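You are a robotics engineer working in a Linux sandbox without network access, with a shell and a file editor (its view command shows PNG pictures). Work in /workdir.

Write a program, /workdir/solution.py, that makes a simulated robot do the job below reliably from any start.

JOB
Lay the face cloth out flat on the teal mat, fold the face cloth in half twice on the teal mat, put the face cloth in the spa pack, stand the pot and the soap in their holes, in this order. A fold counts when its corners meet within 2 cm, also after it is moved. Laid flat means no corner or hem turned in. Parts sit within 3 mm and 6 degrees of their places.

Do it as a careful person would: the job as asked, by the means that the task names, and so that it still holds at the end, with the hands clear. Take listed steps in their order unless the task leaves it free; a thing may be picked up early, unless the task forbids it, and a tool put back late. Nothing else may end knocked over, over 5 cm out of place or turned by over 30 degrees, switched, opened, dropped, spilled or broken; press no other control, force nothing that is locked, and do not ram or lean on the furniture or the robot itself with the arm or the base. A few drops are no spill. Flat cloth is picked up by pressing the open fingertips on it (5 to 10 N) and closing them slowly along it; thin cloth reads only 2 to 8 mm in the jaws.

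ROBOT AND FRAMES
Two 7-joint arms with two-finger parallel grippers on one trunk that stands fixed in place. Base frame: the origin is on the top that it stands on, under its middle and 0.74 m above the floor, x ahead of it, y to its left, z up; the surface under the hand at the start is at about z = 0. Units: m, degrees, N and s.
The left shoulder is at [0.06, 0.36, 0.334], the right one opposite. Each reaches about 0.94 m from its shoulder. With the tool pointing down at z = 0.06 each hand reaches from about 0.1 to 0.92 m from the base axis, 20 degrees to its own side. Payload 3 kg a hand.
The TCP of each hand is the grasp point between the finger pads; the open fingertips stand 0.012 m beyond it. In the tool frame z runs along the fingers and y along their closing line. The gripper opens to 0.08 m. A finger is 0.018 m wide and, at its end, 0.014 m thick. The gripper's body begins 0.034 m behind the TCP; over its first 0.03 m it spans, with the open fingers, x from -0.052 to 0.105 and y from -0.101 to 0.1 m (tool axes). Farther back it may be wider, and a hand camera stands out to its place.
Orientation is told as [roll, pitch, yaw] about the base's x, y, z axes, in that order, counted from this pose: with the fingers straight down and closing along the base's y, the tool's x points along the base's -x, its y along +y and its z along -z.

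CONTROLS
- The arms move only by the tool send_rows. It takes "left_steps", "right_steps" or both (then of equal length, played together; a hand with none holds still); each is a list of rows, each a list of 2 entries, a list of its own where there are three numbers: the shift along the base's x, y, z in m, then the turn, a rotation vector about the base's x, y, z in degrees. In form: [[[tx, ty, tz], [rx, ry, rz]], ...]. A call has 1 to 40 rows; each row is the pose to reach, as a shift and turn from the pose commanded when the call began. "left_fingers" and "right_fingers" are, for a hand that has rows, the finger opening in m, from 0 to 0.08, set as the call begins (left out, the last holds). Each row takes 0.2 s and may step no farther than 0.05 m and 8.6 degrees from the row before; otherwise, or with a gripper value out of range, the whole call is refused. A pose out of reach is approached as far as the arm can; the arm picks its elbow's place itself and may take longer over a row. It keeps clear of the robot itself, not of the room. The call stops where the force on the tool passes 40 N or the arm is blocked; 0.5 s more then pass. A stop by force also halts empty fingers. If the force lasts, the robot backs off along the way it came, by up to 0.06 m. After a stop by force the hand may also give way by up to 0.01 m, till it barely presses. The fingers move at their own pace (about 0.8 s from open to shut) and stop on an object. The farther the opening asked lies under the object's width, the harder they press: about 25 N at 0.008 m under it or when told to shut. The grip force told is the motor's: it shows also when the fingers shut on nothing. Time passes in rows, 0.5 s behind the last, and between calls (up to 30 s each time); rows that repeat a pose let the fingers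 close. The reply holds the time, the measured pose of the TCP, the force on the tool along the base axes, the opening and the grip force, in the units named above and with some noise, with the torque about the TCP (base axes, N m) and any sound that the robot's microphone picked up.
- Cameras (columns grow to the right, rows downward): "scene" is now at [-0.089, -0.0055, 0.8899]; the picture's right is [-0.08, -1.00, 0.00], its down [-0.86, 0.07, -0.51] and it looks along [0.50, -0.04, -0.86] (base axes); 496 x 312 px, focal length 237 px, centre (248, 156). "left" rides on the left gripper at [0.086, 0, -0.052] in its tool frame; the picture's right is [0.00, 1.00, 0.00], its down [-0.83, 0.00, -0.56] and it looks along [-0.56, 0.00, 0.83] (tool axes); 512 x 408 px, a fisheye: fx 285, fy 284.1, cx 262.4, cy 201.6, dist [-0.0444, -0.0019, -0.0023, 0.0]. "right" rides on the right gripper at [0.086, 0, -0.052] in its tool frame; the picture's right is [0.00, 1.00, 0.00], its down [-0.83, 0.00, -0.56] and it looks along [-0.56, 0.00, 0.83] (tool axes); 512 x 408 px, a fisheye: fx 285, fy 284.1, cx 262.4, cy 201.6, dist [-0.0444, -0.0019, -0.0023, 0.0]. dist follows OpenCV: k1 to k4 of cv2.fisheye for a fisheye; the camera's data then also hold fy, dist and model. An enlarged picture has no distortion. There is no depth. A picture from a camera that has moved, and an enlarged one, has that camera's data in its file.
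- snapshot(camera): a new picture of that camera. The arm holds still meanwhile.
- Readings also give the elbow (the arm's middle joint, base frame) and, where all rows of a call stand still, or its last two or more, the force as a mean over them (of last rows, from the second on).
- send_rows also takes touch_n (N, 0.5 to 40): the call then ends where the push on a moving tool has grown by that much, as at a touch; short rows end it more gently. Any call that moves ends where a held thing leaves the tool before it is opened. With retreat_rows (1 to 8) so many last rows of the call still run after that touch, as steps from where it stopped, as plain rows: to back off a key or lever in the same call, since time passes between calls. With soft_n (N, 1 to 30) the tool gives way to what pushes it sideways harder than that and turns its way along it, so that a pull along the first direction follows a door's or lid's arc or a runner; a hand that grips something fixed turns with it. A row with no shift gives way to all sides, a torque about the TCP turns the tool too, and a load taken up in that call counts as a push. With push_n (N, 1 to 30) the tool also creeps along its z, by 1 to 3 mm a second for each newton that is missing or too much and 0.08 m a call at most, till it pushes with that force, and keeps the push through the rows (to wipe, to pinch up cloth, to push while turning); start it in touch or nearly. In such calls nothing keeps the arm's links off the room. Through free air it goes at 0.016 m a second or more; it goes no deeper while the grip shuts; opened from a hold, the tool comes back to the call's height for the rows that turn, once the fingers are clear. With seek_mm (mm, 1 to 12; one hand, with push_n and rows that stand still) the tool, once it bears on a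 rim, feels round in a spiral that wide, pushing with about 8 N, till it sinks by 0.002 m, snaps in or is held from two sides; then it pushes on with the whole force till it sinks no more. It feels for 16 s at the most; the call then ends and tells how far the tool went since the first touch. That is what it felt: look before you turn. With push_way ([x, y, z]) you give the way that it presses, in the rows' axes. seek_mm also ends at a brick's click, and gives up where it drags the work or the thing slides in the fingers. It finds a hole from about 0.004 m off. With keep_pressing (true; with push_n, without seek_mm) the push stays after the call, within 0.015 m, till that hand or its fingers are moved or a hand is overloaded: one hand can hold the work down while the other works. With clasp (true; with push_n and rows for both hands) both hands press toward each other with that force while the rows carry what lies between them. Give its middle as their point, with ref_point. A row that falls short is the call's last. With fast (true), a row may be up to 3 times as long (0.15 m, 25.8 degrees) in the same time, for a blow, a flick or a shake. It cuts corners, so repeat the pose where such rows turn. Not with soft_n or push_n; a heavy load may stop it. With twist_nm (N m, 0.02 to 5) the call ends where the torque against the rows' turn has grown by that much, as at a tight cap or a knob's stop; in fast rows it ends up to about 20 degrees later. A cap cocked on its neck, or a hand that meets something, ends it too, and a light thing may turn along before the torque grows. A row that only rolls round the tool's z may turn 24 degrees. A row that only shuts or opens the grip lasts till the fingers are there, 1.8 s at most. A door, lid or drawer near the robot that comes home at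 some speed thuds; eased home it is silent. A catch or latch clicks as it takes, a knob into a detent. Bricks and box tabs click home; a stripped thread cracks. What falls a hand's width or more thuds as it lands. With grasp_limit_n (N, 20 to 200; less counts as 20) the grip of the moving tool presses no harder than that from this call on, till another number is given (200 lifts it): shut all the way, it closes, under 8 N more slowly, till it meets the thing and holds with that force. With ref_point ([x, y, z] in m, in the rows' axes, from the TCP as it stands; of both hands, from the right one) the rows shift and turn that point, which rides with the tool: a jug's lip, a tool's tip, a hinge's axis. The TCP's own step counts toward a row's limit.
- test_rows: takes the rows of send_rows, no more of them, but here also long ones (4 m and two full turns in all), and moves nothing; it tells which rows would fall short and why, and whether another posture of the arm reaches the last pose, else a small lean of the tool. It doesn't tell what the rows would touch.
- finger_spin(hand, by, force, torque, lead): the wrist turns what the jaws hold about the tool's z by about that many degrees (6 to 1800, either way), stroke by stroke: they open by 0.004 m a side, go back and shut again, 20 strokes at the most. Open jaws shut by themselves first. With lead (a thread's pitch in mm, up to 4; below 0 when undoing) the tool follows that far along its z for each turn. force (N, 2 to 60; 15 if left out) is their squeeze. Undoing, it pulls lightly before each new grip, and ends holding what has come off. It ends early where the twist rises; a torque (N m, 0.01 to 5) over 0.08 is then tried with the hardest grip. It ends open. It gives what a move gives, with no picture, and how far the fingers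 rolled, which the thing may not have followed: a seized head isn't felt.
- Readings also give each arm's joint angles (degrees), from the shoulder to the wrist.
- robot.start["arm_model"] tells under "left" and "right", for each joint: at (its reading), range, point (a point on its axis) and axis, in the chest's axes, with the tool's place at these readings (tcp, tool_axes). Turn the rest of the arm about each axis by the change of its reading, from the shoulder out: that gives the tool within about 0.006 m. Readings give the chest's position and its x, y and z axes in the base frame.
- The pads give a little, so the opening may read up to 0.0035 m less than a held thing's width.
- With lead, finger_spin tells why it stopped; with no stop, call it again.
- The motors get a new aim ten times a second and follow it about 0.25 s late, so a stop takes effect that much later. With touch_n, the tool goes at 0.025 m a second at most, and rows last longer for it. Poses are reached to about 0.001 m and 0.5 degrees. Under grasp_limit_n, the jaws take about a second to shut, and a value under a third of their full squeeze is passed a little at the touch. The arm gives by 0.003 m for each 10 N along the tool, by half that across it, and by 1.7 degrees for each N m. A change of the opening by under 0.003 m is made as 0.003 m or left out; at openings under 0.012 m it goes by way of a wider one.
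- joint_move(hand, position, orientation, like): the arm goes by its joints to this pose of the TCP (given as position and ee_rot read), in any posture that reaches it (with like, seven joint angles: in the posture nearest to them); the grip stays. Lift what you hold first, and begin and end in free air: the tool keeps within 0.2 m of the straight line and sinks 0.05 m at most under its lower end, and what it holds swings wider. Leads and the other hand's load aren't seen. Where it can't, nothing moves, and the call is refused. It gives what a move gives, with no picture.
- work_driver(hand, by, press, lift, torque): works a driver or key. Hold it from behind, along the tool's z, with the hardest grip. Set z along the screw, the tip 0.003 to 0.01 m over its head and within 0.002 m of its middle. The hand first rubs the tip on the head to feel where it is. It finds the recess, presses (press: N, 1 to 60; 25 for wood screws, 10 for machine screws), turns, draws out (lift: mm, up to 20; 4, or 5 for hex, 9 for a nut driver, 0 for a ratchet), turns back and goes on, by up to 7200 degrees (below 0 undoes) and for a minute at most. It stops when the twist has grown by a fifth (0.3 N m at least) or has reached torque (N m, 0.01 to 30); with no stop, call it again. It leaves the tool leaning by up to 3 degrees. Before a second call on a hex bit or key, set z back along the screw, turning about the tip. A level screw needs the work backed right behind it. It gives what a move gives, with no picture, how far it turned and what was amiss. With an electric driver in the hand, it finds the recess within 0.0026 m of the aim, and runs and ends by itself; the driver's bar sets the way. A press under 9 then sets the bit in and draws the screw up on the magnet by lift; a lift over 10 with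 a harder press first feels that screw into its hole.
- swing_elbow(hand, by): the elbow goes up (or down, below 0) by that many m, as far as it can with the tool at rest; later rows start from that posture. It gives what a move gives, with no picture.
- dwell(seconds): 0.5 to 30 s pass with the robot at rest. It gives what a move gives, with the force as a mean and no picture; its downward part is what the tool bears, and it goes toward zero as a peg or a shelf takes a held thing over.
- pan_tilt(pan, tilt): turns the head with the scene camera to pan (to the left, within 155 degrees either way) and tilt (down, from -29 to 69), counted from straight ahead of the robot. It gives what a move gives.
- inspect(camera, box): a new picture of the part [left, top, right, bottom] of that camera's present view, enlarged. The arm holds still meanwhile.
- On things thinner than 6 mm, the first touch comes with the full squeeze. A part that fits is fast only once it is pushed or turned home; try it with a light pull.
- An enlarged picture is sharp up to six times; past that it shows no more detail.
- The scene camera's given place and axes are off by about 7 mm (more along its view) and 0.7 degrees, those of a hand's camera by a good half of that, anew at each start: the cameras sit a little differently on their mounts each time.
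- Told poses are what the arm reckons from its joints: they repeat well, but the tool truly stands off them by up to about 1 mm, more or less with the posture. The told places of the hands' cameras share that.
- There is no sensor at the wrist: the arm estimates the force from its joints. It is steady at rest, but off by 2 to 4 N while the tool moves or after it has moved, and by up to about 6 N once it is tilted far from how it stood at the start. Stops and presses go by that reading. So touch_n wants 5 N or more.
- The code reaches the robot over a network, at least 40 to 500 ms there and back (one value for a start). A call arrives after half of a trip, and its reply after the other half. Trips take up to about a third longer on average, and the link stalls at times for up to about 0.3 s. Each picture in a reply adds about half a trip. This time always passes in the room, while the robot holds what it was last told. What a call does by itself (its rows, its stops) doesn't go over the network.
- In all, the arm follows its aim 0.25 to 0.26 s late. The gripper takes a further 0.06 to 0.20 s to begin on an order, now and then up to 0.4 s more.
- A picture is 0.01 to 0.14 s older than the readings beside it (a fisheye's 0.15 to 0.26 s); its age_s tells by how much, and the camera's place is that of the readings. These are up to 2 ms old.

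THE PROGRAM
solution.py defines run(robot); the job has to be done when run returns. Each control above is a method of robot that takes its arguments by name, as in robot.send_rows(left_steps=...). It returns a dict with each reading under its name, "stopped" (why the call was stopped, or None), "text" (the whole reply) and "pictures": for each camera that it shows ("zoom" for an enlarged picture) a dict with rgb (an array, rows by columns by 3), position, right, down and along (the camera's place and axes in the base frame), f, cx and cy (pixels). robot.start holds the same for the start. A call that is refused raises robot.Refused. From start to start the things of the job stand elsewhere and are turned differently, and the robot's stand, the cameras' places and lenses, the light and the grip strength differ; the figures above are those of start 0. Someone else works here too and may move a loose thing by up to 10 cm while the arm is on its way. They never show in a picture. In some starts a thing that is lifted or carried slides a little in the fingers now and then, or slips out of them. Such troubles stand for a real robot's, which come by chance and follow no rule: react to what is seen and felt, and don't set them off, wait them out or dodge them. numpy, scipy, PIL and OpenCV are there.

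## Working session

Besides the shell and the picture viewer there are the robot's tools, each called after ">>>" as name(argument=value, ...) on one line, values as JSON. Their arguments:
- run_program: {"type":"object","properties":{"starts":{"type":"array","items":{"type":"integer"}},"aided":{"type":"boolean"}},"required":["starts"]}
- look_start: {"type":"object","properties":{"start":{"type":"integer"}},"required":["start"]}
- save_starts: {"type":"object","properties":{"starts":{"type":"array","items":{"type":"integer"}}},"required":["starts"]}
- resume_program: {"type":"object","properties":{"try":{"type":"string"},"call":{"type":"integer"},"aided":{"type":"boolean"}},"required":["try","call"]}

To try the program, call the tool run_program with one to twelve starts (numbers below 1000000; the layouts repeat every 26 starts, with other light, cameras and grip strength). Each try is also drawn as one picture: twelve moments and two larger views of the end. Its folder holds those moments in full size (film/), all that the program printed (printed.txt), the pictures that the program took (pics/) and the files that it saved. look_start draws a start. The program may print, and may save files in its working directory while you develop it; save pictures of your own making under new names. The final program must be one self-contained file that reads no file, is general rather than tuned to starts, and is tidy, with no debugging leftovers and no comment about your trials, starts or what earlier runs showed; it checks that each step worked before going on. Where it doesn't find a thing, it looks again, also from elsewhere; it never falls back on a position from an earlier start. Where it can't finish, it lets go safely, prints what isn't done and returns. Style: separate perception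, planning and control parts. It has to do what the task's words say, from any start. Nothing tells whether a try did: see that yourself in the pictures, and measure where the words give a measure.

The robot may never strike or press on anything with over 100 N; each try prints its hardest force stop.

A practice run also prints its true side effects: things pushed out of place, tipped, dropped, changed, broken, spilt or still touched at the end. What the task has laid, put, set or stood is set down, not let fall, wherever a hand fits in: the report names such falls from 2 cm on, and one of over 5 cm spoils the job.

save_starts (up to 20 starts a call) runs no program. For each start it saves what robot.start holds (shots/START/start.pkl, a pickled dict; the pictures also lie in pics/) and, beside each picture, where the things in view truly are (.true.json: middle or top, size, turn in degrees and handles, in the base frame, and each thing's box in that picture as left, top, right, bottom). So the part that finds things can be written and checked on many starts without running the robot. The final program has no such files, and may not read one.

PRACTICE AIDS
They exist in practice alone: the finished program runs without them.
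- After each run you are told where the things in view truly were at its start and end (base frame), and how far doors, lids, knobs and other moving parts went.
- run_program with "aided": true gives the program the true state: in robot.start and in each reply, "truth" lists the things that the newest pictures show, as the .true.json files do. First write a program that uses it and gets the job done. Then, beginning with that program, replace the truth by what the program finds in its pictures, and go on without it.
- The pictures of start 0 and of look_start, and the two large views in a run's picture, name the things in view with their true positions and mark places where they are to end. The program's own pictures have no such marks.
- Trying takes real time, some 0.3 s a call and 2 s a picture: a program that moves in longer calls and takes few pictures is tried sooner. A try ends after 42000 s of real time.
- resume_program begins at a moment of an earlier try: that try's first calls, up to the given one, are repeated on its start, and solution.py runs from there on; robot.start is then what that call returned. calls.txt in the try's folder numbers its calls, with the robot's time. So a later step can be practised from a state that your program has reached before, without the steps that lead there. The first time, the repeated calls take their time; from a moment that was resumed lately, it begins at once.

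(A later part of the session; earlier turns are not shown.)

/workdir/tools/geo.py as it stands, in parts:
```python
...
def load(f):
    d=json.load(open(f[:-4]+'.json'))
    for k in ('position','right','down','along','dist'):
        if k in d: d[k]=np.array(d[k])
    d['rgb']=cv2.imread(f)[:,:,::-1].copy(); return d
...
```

View /workdir/view/m.png

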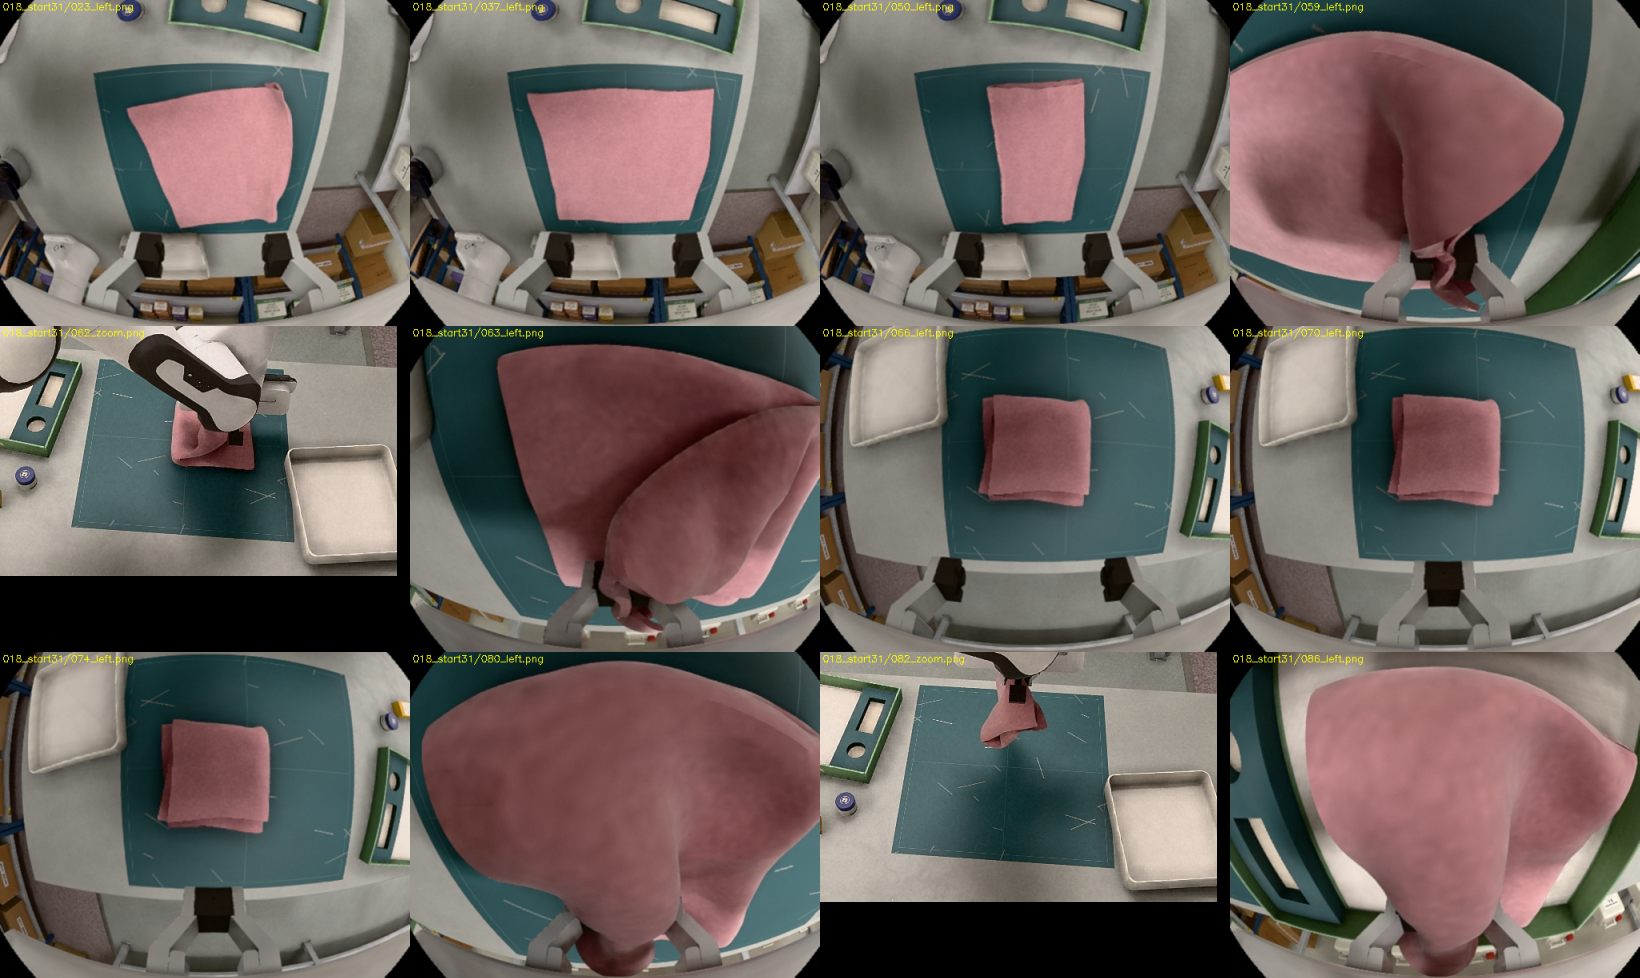

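```bash
cd /workdir; grep TEST runs/019_start0/log.txt | cut -c1-900; for s in 0 1 2 3 4 5 6 7 8 9 10 12; do echo "== $s"; grep -E "^RES|TXT|TRUE" runs/019_start$s/log.txt | sed -E "s/\|r .*//; s/'size': \[[^]]*\], //; s/'box': \[[^]]*\]//; s/'name': //" | cut -c1-170 | grep -v "insert top"; done 2>&1 | head -190
```

```text
TEST {'stopped': None, 'text': 'every row is in reach', 'every row is in reach': '', 'pictures': {}}
TEST {'stopped': None, 'text': 'left hand would fall short: row 2 (row 2: the arm is stretched; short by 0.385 m and 34.0 degrees; no clear posture reaches the last pose from here)', 'left hand would fall short': 'row 2 (row 2: the arm is stretched; short by 0.385 m and 34.0 degrees; no clear posture reaches the last pose from here)', 'pictures': {}}
== 0
TRUE {'night cream pot', 'centre': [0.403, 0.186, 0.016], 'yaw': 102.0, 'tilt': 0, 'foot_top_z': [0.0, 0.032]}
RES grip t 39.9 |l [0.4027, 0.1852, 0.0308] F[-0.6, 0.2, 1.4] w0.0339 g19.5 
RES held {'night cream pot', 'centre': [0.402, 0.186, 0.016], 'yaw': 102.0, 'tilt': 0, 'foot_top_z': [0.0, 0.032]}
RES above {'night cream pot', 'centre': [0.636, 0.342, 0.043], 'yaw': 164.0, 'tilt': 0, 'foot_top_z': [0.027, 0.059]}
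RES in t 45.1 |l [0.6373, 0.3413, 0.0562] F[-0.5, -0.4, 0.4] w0.0332 g18.3 
   TXT the left tool went since the first touch: [0.0019, 0.0007, -0.0121]
   TXT stopped in row 3 (left hand): it sank and bears again, or is held from two sides; the commanded pose is now the measured one
RES seek t 52.6 |l [0.64, 0.3424, 0.0437] F[-0.3, -0.3, 1.5] w0.0334 g18.7 
RES placed {'night cream pot', 'centre': [0.635, 0.342, 0.024], 'yaw': 166.0, 'tilt': 0, 'foot_top_z': [0.008, 0.04]} hole 0.1028 -0.0502 [0.576, 0.244, 0.018] [0.579, 0.
TRUE {'boxed soap', 'centre': [0.375, 0.302, 0.014], 'yaw': 14.0, 'tilt': 0, 'foot_top_z': [0.0, 0.027]}
RES grip t 69.6 |l [0.3751, 0.3018, 0.031] F[-1.5, -0.8, 2.6] w0.0326 g19.9 
RES held {'boxed soap', 'centre': [0.375, 0.302, 0.014], 'yaw': 14.0, 'tilt': 0, 'foot_top_z': [0.0, 0.027]}
RES above {'boxed soap', 'centre': [0.551, 0.349, 0.044], 'yaw': 85.0, 'tilt': 0, 'foot_top_z': [0.031, 0.058]}
RES in t 74.8 |l [0.5523, 0.3501, 0.0527] F[-1.2, -0.7, -0.8] w0.0326 g19.9 
   TXT the left tool went since the first touch: [-0.0011, -0.0005, -0.0063]
   TXT stopped in row 3 (left hand): it sank and bears again, or is held from two sides; the commanded pose is now the measured one
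RES seek t 78.0 |l [0.5512, 0.3495, 0.0455] F[-1.1, -1.7, 1.8] w0.0326 g19.6 
RES placed {'boxed soap', 'centre': [0.553, 0.349, 0.029], 'yaw': 85.0, 'tilt': 10, 'foot_top_z': [0.008, 0.049]} hole 0.1024 0.0341 [0.578, 0.244, 0.018] [0.579, 0.244, 
== 1
TRUE {'night cream pot', 'centre': [0.375, 0.287, 0.016], 'yaw': 88.0, 'tilt': 0, 'foot_top_z': [0.0, 0.032]}
RES grip t 46.6 |l [0.3744, 0.2868, 0.0308] F[-0.4, -2.0, 0.2] w0.0336 g18.3 
RES held {'night cream pot', 'centre': [0.375, 0.287, 0.016], 'yaw': 88.0, 'tilt': 0, 'foot_top_z': [0.0, 0.032]}
RES above {'night cream pot', 'centre': [0.617, 0.448, 0.047], 'yaw': -173.0, 'tilt': 0, 'foot_top_z': [0.031, 0.063]}
RES in t 53.6 |l [0.617, 0.4476, 0.0385] F[0.8, -2.0, 0.1] w0.0336 g17.5 
RES placed {'night cream pot', 'centre': [0.617, 0.448, 0.024], 'yaw': -172.0, 'tilt': 0, 'foot_top_z': [0.008, 0.04]} hole 0.103 -0.051 [0.566, 0.345, 0.018] [0.567, 0.3
TRUE {'boxed soap', 'centre': [0.387, 0.362, 0.014], 'yaw': 117.0, 'tilt': 0, 'foot_top_z': [0.0, 0.027]}
RES grip t 71.2 |l [0.3869, 0.3613, 0.0306] F[0.9, -1.6, -0.5] w0.0326 g17.2 
RES held {'boxed soap', 'centre': [0.387, 0.362, 0.014], 'yaw': 117.0, 'tilt': 0, 'foot_top_z': [0.0, 0.027]}
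RES above {'boxed soap', 'centre': [0.531, 0.448, 0.045], 'yaw': 90.0, 'tilt': 0, 'foot_top_z': [0.031, 0.058]}
RES in t 77.3 |l [0.53, 0.4476, 0.0385] F[-0.3, -1.6, -1.0] w0.0326 g18.1 
RES placed {'boxed soap', 'centre': [0.53, 0.448, 0.022], 'yaw': 90.0, 'tilt': 0, 'foot_top_z': [0.008, 0.035]} hole 0.103 0.036 [0.566, 0.345, 0.018] [0.567, 0.345, 0.01
== 2
   TXT stopped in row 6 (left hand): the force on the tool passed its limit at 40 N (the readings are from after the stop); the commanded pose is now the measured one
TRUE {'night cream pot', 'centre': [0.418, 0.243, 0.016], 'yaw': 101.0, 'tilt': 0, 'foot_top_z': [0.0, 0.032]}
RES grip t 36.8 |l [0.4178, 0.243, 0.0305] F[1.9, 1.8, -0.1] w0.0336 g18.0 
RES held {'night cream pot', 'centre': [0.419, 0.243, 0.016], 'yaw': 101.0, 'tilt': 0, 'foot_top_z': [0.0, 0.032]}
RES above {'night cream pot', 'centre': [0.519, 0.342, 0.048], 'yaw': 157.0, 'tilt': 0, 'foot_top_z': [0.031, 0.064]}
RES in t 41.1 |l [0.5181, 0.3416, 0.0522] F[1.6, 0.1, 1.4] w0.0336 g18.1 
   TXT the left tool went since the first touch: [0.0026, 0.0023, -0.0138]
   TXT stopped in row 3 (left hand): it sank and bears again, or is held from two sides; the commanded pose is now the measured one
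RES seek t 45.5 |l [0.5209, 0.344, 0.0382] F[2.1, 1.8, 0.0] w0.0336 g17.6 
RES placed {'night cream pot', 'centre': [0.522, 0.345, 0.024], 'yaw': 157.0, 'tilt': 0, 'foot_top_z': [0.008, 0.04]} hole 0.1025 -0.0496 [0.555, 0.454, 0.018] [0.551, 0.
TRUE {'boxed soap', 'centre': [0.347, 0.32, 0.014], 'yaw': -52.0, 'tilt': 0, 'foot_top_z': [0.0, 0.027]}
RES grip t 61.7 |l [0.3472, 0.3198, 0.0311] F[0.8, 0.8, -0.1] w0.0325 g17.8 
RES held {'boxed soap', 'centre': [0.347, 0.319, 0.014], 'yaw': -52.0, 'tilt': 0, 'foot_top_z': [0.0, 0.027]}
   TXT stopped in row 4 (left hand): the held thing left the tool; the commanded pose is now the measured one
RES above {'boxed soap', 'centre': [0.349, 0.32, 0.014], 'yaw': -51.0, 'tilt': 0, 'foot_top_z': [0.0, 0.027]}
RES in t 71.5 |l [0.5423, 0.3465, 0.0521] F[2.7, 0.1, 3.4] w0.0 g0.1 
   TXT the left tool went since the first touch: [0.0044, -0.0038, -0.0179]
   TXT stopped in row 3 (left hand): it sank and bears again, or is held from two sides; the commanded pose is now the measured one
RES seek t 84.8 |l [0.547, 0.3429, 0.0342] F[-0.4, -0.5, 1.5] w0.0 g0.1 
RES placed {'boxed soap', 'centre': [0.349, 0.32, 0.014], 'yaw': -51.0, 'tilt': 0, 'foot_top_z': [0.0, 0.027]} hole 0.0993 -0.2233 [0.554, 0.453, 0.018] [0.551, 0.451, 0.
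== 3
TRUE {'night cream pot', 'centre': [0.401, 0.279, 0.016], 'yaw': 80.0, 'tilt': 0, 'foot_top_z': [0.0, 0.032]}
RES grip t 56.5 |l [0.4017, 0.2777, 0.0313] F[0.6, 0.4, 1.9] w0.0333 g20.1 
RES held {'night cream pot', 'centre': [0.401, 0.279, 0.016], 'yaw': 80.0, 'tilt': 0, 'foot_top_z': [0.0, 0.032]}
   TXT stopped in row 7 (left hand): the held thing left the tool; the commanded pose is now the measured one
RES above {'night cream pot', 'centre': [0.521, 0.341, 0.021], 'yaw': 88.0, 'tilt': 89, 'foot_top_z': [0.003, 0.04]}
RES in t 69.6 |l [0.6333, 0.4429, 0.034] F[-0.5, -0.3, 1.1] w0.0 g13.4 
RES placed {'night cream pot', 'centre': [0.522, 0.342, 0.021], 'yaw': 88.0, 'tilt': 89, 'foot_top_z': [0.003, 0.039]} hole -0.0081 0.0587 [0.581, 0.347, 0.018] [0.579, 0
TRUE {'boxed soap', 'centre': [0.37, 0.351, 0.014], 'yaw': 114.0, 'tilt': 0, 'foot_top_z': [0.0, 0.027]}
RES grip t 91.9 |l [0.3701, 0.3506, 0.0304] F[0.9, 0.9, 1.0] w0.0326 g20.1 
RES held {'boxed soap', 'centre': [0.37, 0.351, 0.014], 'yaw': 114.0, 'tilt': 0, 'foot_top_z': [0.0, 0.027]}
RES above {'boxed soap', 'centre': [0.549, 0.448, 0.044], 'yaw': 87.0, 'tilt': 0, 'foot_top_z': [0.03, 0.058]}
RES in t 98.2 |l [0.5485, 0.4478, 0.0523] F[1.2, -1.0, 2.1] w0.0326 g20.2 
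   TXT the left tool went since the first touch: [-0.0063, 0.0016, -0.0012]
RES seek t 115.8 |l [0.5423, 0.4497, 0.0509] F[0.3, -6.2, 9.0] w0.0326 g20.3 
RES placed {'boxed soap', 'centre': [0.542, 0.45, 0.036], 'yaw': 87.0, 'tilt': 0, 'foot_top_z': [0.022, 0.049]} hole 0.095 0.041 [0.578, 0.353, 0.018] [0.579, 0.343, 0.01
== 4
TRUE {'night cream pot', 'centre': [0.41, 0.258, 0.016], 'yaw': 104.0, 'tilt': 0, 'foot_top_z': [0.0, 0.032]}
RES grip t 45.5 |l [0.4094, 0.258, 0.0311] F[2.0, -2.3, 1.1] w0.0337 g20.7 
RES held {'night cream pot', 'centre': [0.409, 0.258, 0.016], 'yaw': 103.0, 'tilt': 0, 'foot_top_z': [0.0, 0.032]}
   TXT stopped in row 12 (left hand): the held thing left the tool; the commanded pose is now the measured one
RES above {'night cream pot', 'centre': [0.617, 0.437, 0.038], 'yaw': 162.0, 'tilt': 0, 'foot_top_z': [0.022, 0.054]}
RES in t 51.1 |l [0.6286, 0.4457, 0.0664] F[0.8, 0.1, 4.8] w0.0238 g0.0 
   TXT the left tool went since the first touch: [-0.0052, -0.0088, -0.0002]
RES seek t 68.5 |l [0.6241, 0.437, 0.0659] F[-0.3, -0.9, 8.8] w0.0238 g0.3 
RES placed {'night cream pot', 'centre': [0.607, 0.427, 0.038], 'yaw': 154.0, 'tilt': 0, 'foot_top_z': [0.022, 0.054]} hole 0.0845 -0.0295 [0.576, 0.343, 0.018] [0.576, 0
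TRUE {'boxed soap', 'centre': [0.379, 0.374, 0.014], 'yaw': -87.0, 'tilt': 0, 'foot_top_z': [0.0, 0.027]}
RES grip t 85.4 |l [0.3788, 0.3749, 0.0286] F[0.7, -0.9, 0.8] w0.0323 g20.7 
RES held {'boxed soap', 'centre': [0.379, 0.375, 0.014], 'yaw': -87.0, 'tilt': 0, 'foot_top_z': [0.0, 0.027]}
RES above {'boxed soap', 'centre': [0.542, 0.448, 0.042], 'yaw': -91.0, 'tilt': 0, 'foot_top_z': [0.029, 0.056]}
RES in t 90.1 |l [0.5413, 0.4472, 0.0525] F[1.0, -1.1, 1.8] w0.0323 g21.2 
   TXT the left tool went since the first touch: [0.0043, -0.0012, -0.0078]
   TXT stopped in row 3 (left hand): it sank and bears again, or is held from two sides; the commanded pose is now the measured one
RES seek t 96.9 |l [0.5457, 0.4462, 0.0446] F[0.2, -0.1, 1.1] w0.0323 g20.9 
RES placed {'boxed soap', 'centre': [0.544, 0.446, 0.028], 'yaw': -91.0, 'tilt': 10, 'foot_top_z': [0.008, 0.049]} hole 0.1034 0.0338 [0.576, 0.342, 0.018] [0.576, 0.343,
== 5
   TXT stopped in row 6 (left hand): the force on the tool passed its limit at 40 N (the readings are from after the stop); the commanded pose is now the measured one
TRUE {'night cream pot', 'centre': [0.387, 0.277, 0.016], 'yaw': 86.0, 'tilt': 0, 'foot_top_z': [0.0, 0.032]}
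RES grip t 39.9 |l [0.3871, 0.2771, 0.0304] F[-0.1, -0.2, -2.1] w0.0335 g18.4 
RES held {'night cream pot', 'centre': [0.387, 0.277, 0.016], 'yaw': 86.0, 'tilt': 0, 'foot_top_z': [0.0, 0.032]}
RES above {'night cream pot', 'centre': [0.505, 0.282, 0.047], 'yaw': 136.0, 'tilt': 0, 'foot_top_z': [0.031, 0.063]}
RES in t 45.0 |l [0.5053, 0.2806, 0.0387] F[2.4, 0.0, -1.8] w0.0335 g18.3 
RES placed {'night cream pot', 'centre': [0.505, 0.281, 0.024], 'yaw': 136.0, 'tilt': 0, 'foot_top_z': [0.008, 0.04]} hole 0.1033 -0.0515 [0.572, 0.375, 0.018] [0.571, 0.
TRUE {'boxed soap', 'centre': [0.338, 0.359, 0.014], 'yaw': -166.0, 'tilt': 0, 'foot_top_z': [0.0, 0.027]}
RES grip t 63.3 |l [0.3386, 0.3596, 0.0307] F[-0.7, 0.1, -1.9] w0.0327 g18.7 
RES held {'boxed soap', 'centre': [0.339, 0.359, 0.014], 'yaw': -166.0, 'tilt': 0, 'foot_top_z': [0.0, 0.027]}
RES above {'boxed soap', 'centre': [0.591, 0.268, 0.044], 'yaw': -99.0, 'tilt': 0, 'foot_top_z': [0.031, 0.058]}
RES in t 70.0 |l [0.5908, 0.268, 0.0388] F[1.3, -1.1, -1.6] w0.0327 g18.8 
RES placed {'boxed soap', 'centre': [0.591, 0.268, 0.022], 'yaw': -99.0, 'tilt': 0, 'foot_top_z': [0.008, 0.035]} hole 0.1027 0.0355 [0.572, 0.375, 0.018] [0.571, 0.375, 
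== 6
TRUE {'night cream pot', 'centre': [0.371, 0.248, 0.016], 'yaw': 94.0, 'tilt': 0, 'foot_top_z': [0.0, 0.032]}
RES grip t 48.4 |l [0.3716, 0.2482, 0.0312] F[1.4, -1.2, 0.2] w0.0336 g18.1 
RES held {'night cream pot', 'centre': [0.371, 0.248, 0.016], 'yaw': 94.0, 'tilt': 0, 'foot_top_z': [0.0, 0.032]}
RES above {'night cream pot', 'centre': [0.632, 0.438, 0.047], 'yaw': 153.0, 'tilt': 0, 'foot_top_z': [0.031, 0.063]}
RES in t 54.9 |l [0.6326, 0.4379, 0.0392] F[-1.6, -0.2, 1.3] w0.0336 g18.0 
RES placed {'night cream pot', 'centre': [0.632, 0.438, 0.024], 'yaw': 153.0, 'tilt': 0, 'foot_top_z': [0.008, 0.04]} hole 0.1032 -0.0498 [0.565, 0.345, 0.018] [0.565, 0.
TRUE {'boxed soap', 'centre': [0.33, 0.356, 0.014], 'yaw': 54.0, 'tilt': 0, 'foot_top_z': [0.0, 0.027]}
RES grip t 76.3 |l [0.3289, 0.3559, 0.0305] F[-0.1, 0.2, 1.4] w0.0325 g18.9 
RES held {'boxed soap', 'centre': [0.329, 0.356, 0.014], 'yaw': 54.0, 'tilt': 0, 'foot_top_z': [0.0, 0.027]}
RES above {'boxed soap', 'centre': [0.547, 0.453, 0.044], 'yaw': 80.0, 'tilt': 0, 'foot_top_z': [0.031, 0.058]}
RES in t 82.5 |l [0.5469, 0.4535, 0.0525] F[0.1, 1.3, 0.9] w0.0325 g18.4 
   TXT the left tool went since the first touch: [-0.0006, 0.0015, -0.0138]
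   TXT stopped in row 3 (left hand): it sank and bears again, or is held from two sides; the commanded pose is now the measured one
RES seek t 86.8 |l [0.5462, 0.4549, 0.0383] F[-0.2, -0.5, 1.8] w0.0325 g17.8 
RES placed {'boxed soap', 'centre': [0.547, 0.455, 0.022], 'yaw': 80.0, 'tilt': 0, 'foot_top_z': [0.008, 0.035]} hole 0.1044 0.0357 [0.564, 0.346, 0.018] [0.565, 0.345, 0
== 7
TRUE {'night cream pot', 'centre': [0.414, 0.274, 0.016], 'yaw': 92.0, 'tilt': 0, 'foot_top_z': [0.0, 0.032]}
RES grip t 37.5 |l [0.4128, 0.274, 0.0309] F[-1.8, -1.0, 0.6] w0.0336 g20.2 
RES held {'night cream pot', 'centre': [0.413, 0.274, 0.016], 'yaw': 91.0, 'tilt': 0, 'foot_top_z': [0.0, 0.032]}
RES above {'night cream pot', 'centre': [0.626, 0.442, 0.048], 'yaw': 149.0, 'tilt': 0, 'foot_top_z': [0.031, 0.064]}
RES in t 42.8 |l [0.6259, 0.4409, 0.0385] F[-0.8, -1.4, 1.8] w0.0336 g19.9 
RES placed {'night cream pot', 'centre': [0.626, 0.442, 0.024], 'yaw': 149.0, 'tilt': 0, 'foot_top_z': [0.008, 0.04]} hole 0.1041 -0.0508 [0.577, 0.337, 0.018] [0.578, 0.
TRUE {'boxed soap', 'centre': [0.361, 0.355, 0.014], 'yaw': 111.0, 'tilt': 0, 'foot_top_z': [0.0, 0.027]}
RES grip t 56.5 |l [0.3609, 0.3549, 0.0311] F[0.0, -2.3, 1.0] w0.0327 g20.2 
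RES held {'boxed soap', 'centre': [0.361, 0.355, 0.014], 'yaw': 111.0, 'tilt': 0, 'foot_top_z': [0.0, 0.027]}
RES above {'boxed soap', 'centre': [0.539, 0.44, 0.045], 'yaw': 91.0, 'tilt': 0, 'foot_top_z': [0.031, 0.058]}
RES in t 61.4 |l [0.5401, 0.4394, 0.0388] F[-0.4, -1.6, 0.0] w0.0327 g20.3 
RES placed {'boxed soap', 'centre': [0.539, 0.44, 0.022], 'yaw': 91.0, 'tilt': 0, 'foot_top_z': [0.008, 0.035]} hole 0.1036 0.0362 [0.577, 0.337, 0.018] [0.578, 0.337, 0.
== 8
TRUE {'night cream pot', 'centre': [0.408, 0.264, 0.016], 'yaw': 96.0, 'tilt': 0, 'foot_top_z': [0.0, 0.032]}
   TXT stopped in row 1 (left hand): the force on the tool passed its limit at 44 N (the readings are from after the stop); the commanded pose is now the measured one
RES grip t 37.5 |l [0.4122, 0.2643, 0.0447] F[-0.4, -0.4, 1.3] w0.0525 g0.2 
RES held {'night cream pot', 'centre': [0.408, 0.264, 0.016], 'yaw': 96.0, 'tilt': 0, 'foot_top_z': [0.0, 0.032]}
RES above {'night cream pot', 'centre': [0.408, 0.264, 0.016], 'yaw': 96.0, 'tilt': 0, 'foot_top_z': [0.0, 0.032]}
RES in t 42.7 |l [0.6188, 0.4458, 0.0475] F[-0.5, -0.2, 1.0] w0.0525 g0.1 
   TXT the left tool went since the first touch: [-0.0061, 0.0011, -0.0003]
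RES seek t 59.9 |l [0.6125, 0.447, 0.0468] F[-3.3, -1.5, 9.7] w0.0525 g0.0 
RES placed {'night cream pot', 'centre': [0.408, 0.264, 0.016], 'yaw': 96.0, 'tilt': 0, 'foot_top_z': [0.0, 0.032]} hole -0.0863 0.1491 [0.56, 0.345, 0.018] [0.565, 0.345
TRUE {'boxed soap', 'centre': [0.386, 0.364, 0.014], 'yaw': -144.0, 'tilt': 0, 'foot_top_z': [0.0, 0.027]}
RES grip t 75.4 |l [0.3856, 0.3636, 0.0263] F[-0.3, -0.9, 0.9] w0.0326 g17.2 
RES held {'boxed soap', 'centre': [0.385, 0.364, 0.014], 'yaw': -144.0, 'tilt': 0, 'foot_top_z': [0.0, 0.027]}
RES above {'boxed soap', 'centre': [0.532, 0.449, 0.045], 'yaw': -92.0, 'tilt': 0, 'foot_top_z': [0.032, 0.059]}
RES in t 79.9 |l [0.5326, 0.4487, 0.0474] F[-1.0, -0.7, -0.7] w0.0326 g17.3 
   TXT the left tool went since the first touch: [-0.0033, -0.0006, -0.01]
   TXT stopped in row 3 (left hand): it sank and bears again, or is held from two sides; the commanded pose is now the measured one
RES seek t 87.8 |l [0.5298, 0.4481, 0.0347] F[-1.2, -0.9, 1.1] w0.0326 g17.0 
RES placed {'boxed soap', 'centre': [0.529, 0.447, 0.022], 'yaw': -92.0, 'tilt': 0, 'foot_top_z': [0.008, 0.035]} hole 0.1028 0.0356 [0.561, 0.343, 0.018] [0.565, 0.345, 
== 9
TRUE {'night cream pot', 'centre': [0.405, 0.259, 0.016], 'yaw': 93.0, 'tilt': 0, 'foot_top_z': [0.0, 0.032]}
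RES grip t 38.9 |l [0.4043, 0.2587, 0.0308] F[-0.7, 0.5, 0.8] w0.0337 g18.5 
RES held {'night cream pot', 'centre': [0.404, 0.258, 0.016], 'yaw': 93.0, 'tilt': 0, 'foot_top_z': [0.0, 0.032]}
RES above {'night cream pot', 'centre': [0.619, 0.446, 0.047], 'yaw': 151.0, 'tilt': 0, 'foot_top_z': [0.031, 0.063]}
RES in t 44.3 |l [0.6186, 0.4456, 0.0389] F[0.7, 2.3, 1.0] w0.0337 g17.5 
RES placed {'night cream pot', 'centre': [0.619, 0.446, 0.024], 'yaw': 151.0, 'tilt': 0, 'foot_top_z': [0.008, 0.04]} hole 0.1036 -0.0495 [0.575, 0.34, 0.018] [0.575, 0.3
TRUE {'boxed soap', 'centre': [0.331, 0.392, 0.014], 'yaw': -48.0, 'tilt': 0, 'foot_top_z': [0.0, 0.027]}
RES grip t 61.7 |l [0.331, 0.3916, 0.0308] F[-0.3, 0.0, 2.0] w0.0327 g19.0 
RES held {'boxed soap', 'centre': [0.331, 0.392, 0.014], 'yaw': -48.0, 'tilt': 0, 'foot_top_z': [0.0, 0.027]}
RES above {'boxed soap', 'centre': [0.534, 0.441, 0.045], 'yaw': -87.0, 'tilt': 0, 'foot_top_z': [0.031, 0.058]}
RES in t 66.5 |l [0.5337, 0.4405, 0.0387] F[1.1, 1.6, 0.0] w0.0327 g19.0 
RES placed {'boxed soap', 'centre': [0.534, 0.44, 0.022], 'yaw': -87.0, 'tilt': 0, 'foot_top_z': [0.008, 0.035]} hole 0.102 0.0357 [0.575, 0.34, 0.018] [0.575, 0.34, 0.01
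== 10
TRUE {'night cream pot', 'centre': [0.395, 0.258, 0.016], 'yaw': 79.0, 'tilt': 0, 'foot_top_z': [0.0, 0.032]}
RES grip t 35.2 |l [0.3949, 0.258, 0.0307] F[1.7, -1.0, 1.0] w0.0336 g18.4 
RES held {'night cream pot', 'centre': [0.395, 0.258, 0.016], 'yaw': 79.0, 'tilt': 0, 'foot_top_z': [0.0, 0.032]}
   TXT stopped in row 4 (left hand): the held thing left the tool; the commanded pose is now the measured one
RES above {'night cream pot', 'centre': [0.398, 0.259, 0.016], 'yaw': 79.0, 'tilt': 0, 'foot_top_z': [0.0, 0.032]}
RES in t 50.7 |l [0.6194, 0.4424, 0.034] F[1.4, -0.6, 2.9] w0.0 g29.8 
RES placed {'night cream pot', 'centre': [0.398, 0.259, 0.016], 'yaw': 79.0, 'tilt': 0, 'foot_top_z': [0.0, 0.032]} hole -0.0974 0.1606 [0.565, 0.345, 0.018] [0.562, 0.34
TRUE {'boxed soap', 'centre': [0.355, 0.358, 0.014], 'yaw': -21.0, 'tilt': 0, 'foot_top_z': [0.0, 0.027]}
RES grip t 66.7 |l [0.3554, 0.3577, 0.031] F[2.2, 0.9, 1.2] w0.0326 g18.4 
RES held {'boxed soap', 'centre': [0.355, 0.358, 0.014], 'yaw': -21.0, 'tilt': 0, 'foot_top_z': [0.0, 0.027]}
RES above {'boxed soap', 'centre': [0.532, 0.448, 0.044], 'yaw': 85.0, 'tilt': 0, 'foot_top_z': [0.031, 0.058]}
RES in t 72.7 |l [0.5334, 0.4485, 0.0525] F[2.7, 0.7, 1.1] w0.0326 g18.5 
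   TXT the left tool went since the first touch: [-0.0009, 0.0047, -0.0089]
RES seek t 89.8 |l [0.5327, 0.4532, 0.0434] F[1.9, 0.2, 9.6] w0.0331 g19.7 
RES placed {'boxed soap', 'centre': [0.53, 0.453, 0.036], 'yaw': 85.0, 'tilt': 0, 'foot_top_z': [0.022, 0.049]} hole 0.0999 0.0481 [0.571, 0.35, 0.018] [0.562, 0.343, 0.0
== 12
TRUE {'night cream pot', 'centre': [0.381, 0.289, 0.016], 'yaw': 117.0, 'tilt': 0, 'foot_top_z': [0.0, 0.032]}
RES grip t 49.9 |l [0.3811, 0.2886, 0.0308] F[1.0, -0.3, 0.7] w0.0337 g17.4 
RES held {'night cream pot', 'centre': [0.38, 0.288, 0.016], 'yaw': 117.0, 'tilt': 0, 'foot_top_z': [0.0, 0.032]}
RES above {'night cream pot', 'centre': [0.623, 0.444, 0.047], 'yaw': 176.0, 'tilt': 0, 'foot_top_z': [0.031, 0.063]}
RES in t 55.7 |l [0.6238, 0.4445, 0.0524] F[0.8, -0.2, -0.1] w0.0337 g17.9 
   TXT the left tool went since the first touch: [0.002, -0.0005, -0.012]
   TXT stopped in row 3 (left hand): it sank and bears again, or is held from two sides; the commanded pose is now the measured one
RES seek t 63.4 |l [0.6254, 0.4441, 0.0404] F[-0.2, 1.6, 0.3] w0.0337 g16.7 
RES placed {'night cream pot', 'centre': [0.622, 0.443, 0.024], 'yaw': 175.0, 'tilt': 0, 'foot_top_z': [0.008, 0.04]} hole 0.1027 -0.0513 [0.578, 0.337, 0.018] [0.581, 0.
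TRUE {'boxed soap', 'centre': [0.33, 0.363, 0.014], 'yaw': 68.0, 'tilt': 0, 'foot_top_z': [0.0, 0.027]}
```

```bash
cd /workdir; python3 - <<'E'
import json
for s in range(13):
    T=json.load(open(f'shots/{s}/pics/000_scene.true.json'))['things']
    g=lambda n,k='centre':next(((t[k][:2],t.get('yaw')) for t in T if t['name']==n and k in t),None)
    print(s,'mat',g('teal mat','top'),'tray',g('face cloth tray'),'pack',g('spa pack'),'pot',g('night cream pot'),'soap',g('boxed soap'))
E
```

```text
0 mat ([0.5, -0.11], 90.0) tray ([0.3, -0.377], 67.0) pack ([0.579, 0.244], 85.0) pot ([0.403, 0.186], 102.0) soap ([0.375, 0.302], 14.0)
1 mat ([0.5, -0.01], 90.0) tray None pack ([0.567, 0.345], 90.0) pot ([0.375, 0.287], 88.0) soap ([0.387, 0.362], 117.0)
2 mat ([0.5, -0.06], 90.0) tray ([0.416, -0.276], 64.0) pack ([0.551, 0.451], -81.0) pot ([0.418, 0.243], 101.0) soap ([0.347, 0.32], -52.0)
3 mat ([0.5, -0.01], 90.0) tray ([0.413, -0.246], 129.0) pack ([0.579, 0.343], 87.0) pot ([0.401, 0.279], 80.0) soap ([0.37, 0.351], 114.0)
4 mat ([0.5, -0.01], 90.0) tray ([0.324, -0.268], 55.0) pack ([0.576, 0.343], 89.0) pot ([0.41, 0.258], 104.0) soap ([0.379, 0.374], -87.0)
5 mat ([0.5, -0.01], 90.0) tray ([0.38, -0.299], 97.0) pack ([0.571, 0.375], -99.0) pot ([0.387, 0.277], 86.0) soap ([0.338, 0.359], -166.0)
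6 mat ([0.5, -0.01], 90.0) tray ([0.281, -0.317], 95.0) pack ([0.565, 0.345], 80.0) pot ([0.371, 0.248], 94.0) soap ([0.33, 0.356], 54.0)
7 mat ([0.5, -0.01], 90.0) tray ([0.47, -0.231], 117.0) pack ([0.578, 0.337], 91.0) pot ([0.414, 0.274], 92.0) soap ([0.361, 0.355], 111.0)
8 mat ([0.5, -0.01], 90.0) tray ([0.41, -0.316], 83.0) pack ([0.565, 0.345], 88.0) pot ([0.408, 0.264], 96.0) soap ([0.386, 0.364], -144.0)
9 mat ([0.5, -0.01], 90.0) tray ([0.34, -0.246], 101.0) pack ([0.575, 0.34], 93.0) pot ([0.405, 0.259], 93.0) soap ([0.331, 0.392], -48.0)
10 mat ([0.5, -0.01], 90.0) tray None pack ([0.562, 0.343], 86.0) pot ([0.395, 0.258], 79.0) soap ([0.355, 0.358], -21.0)
11 mat ([0.5, -0.01], 90.0) tray ([0.451, -0.255], 96.0) pack ([0.578, 0.383], -86.0) pot ([0.41, 0.286], 100.0) soap ([0.384, 0.374], 131.0)
12 mat ([0.5, -0.01], 90.0) tray ([0.361, -0.245], 63.0) pack ([0.581, 0.339], 94.0) pot ([0.381, 0.289], 117.0) soap ([0.33, 0.363], 68.0)
```

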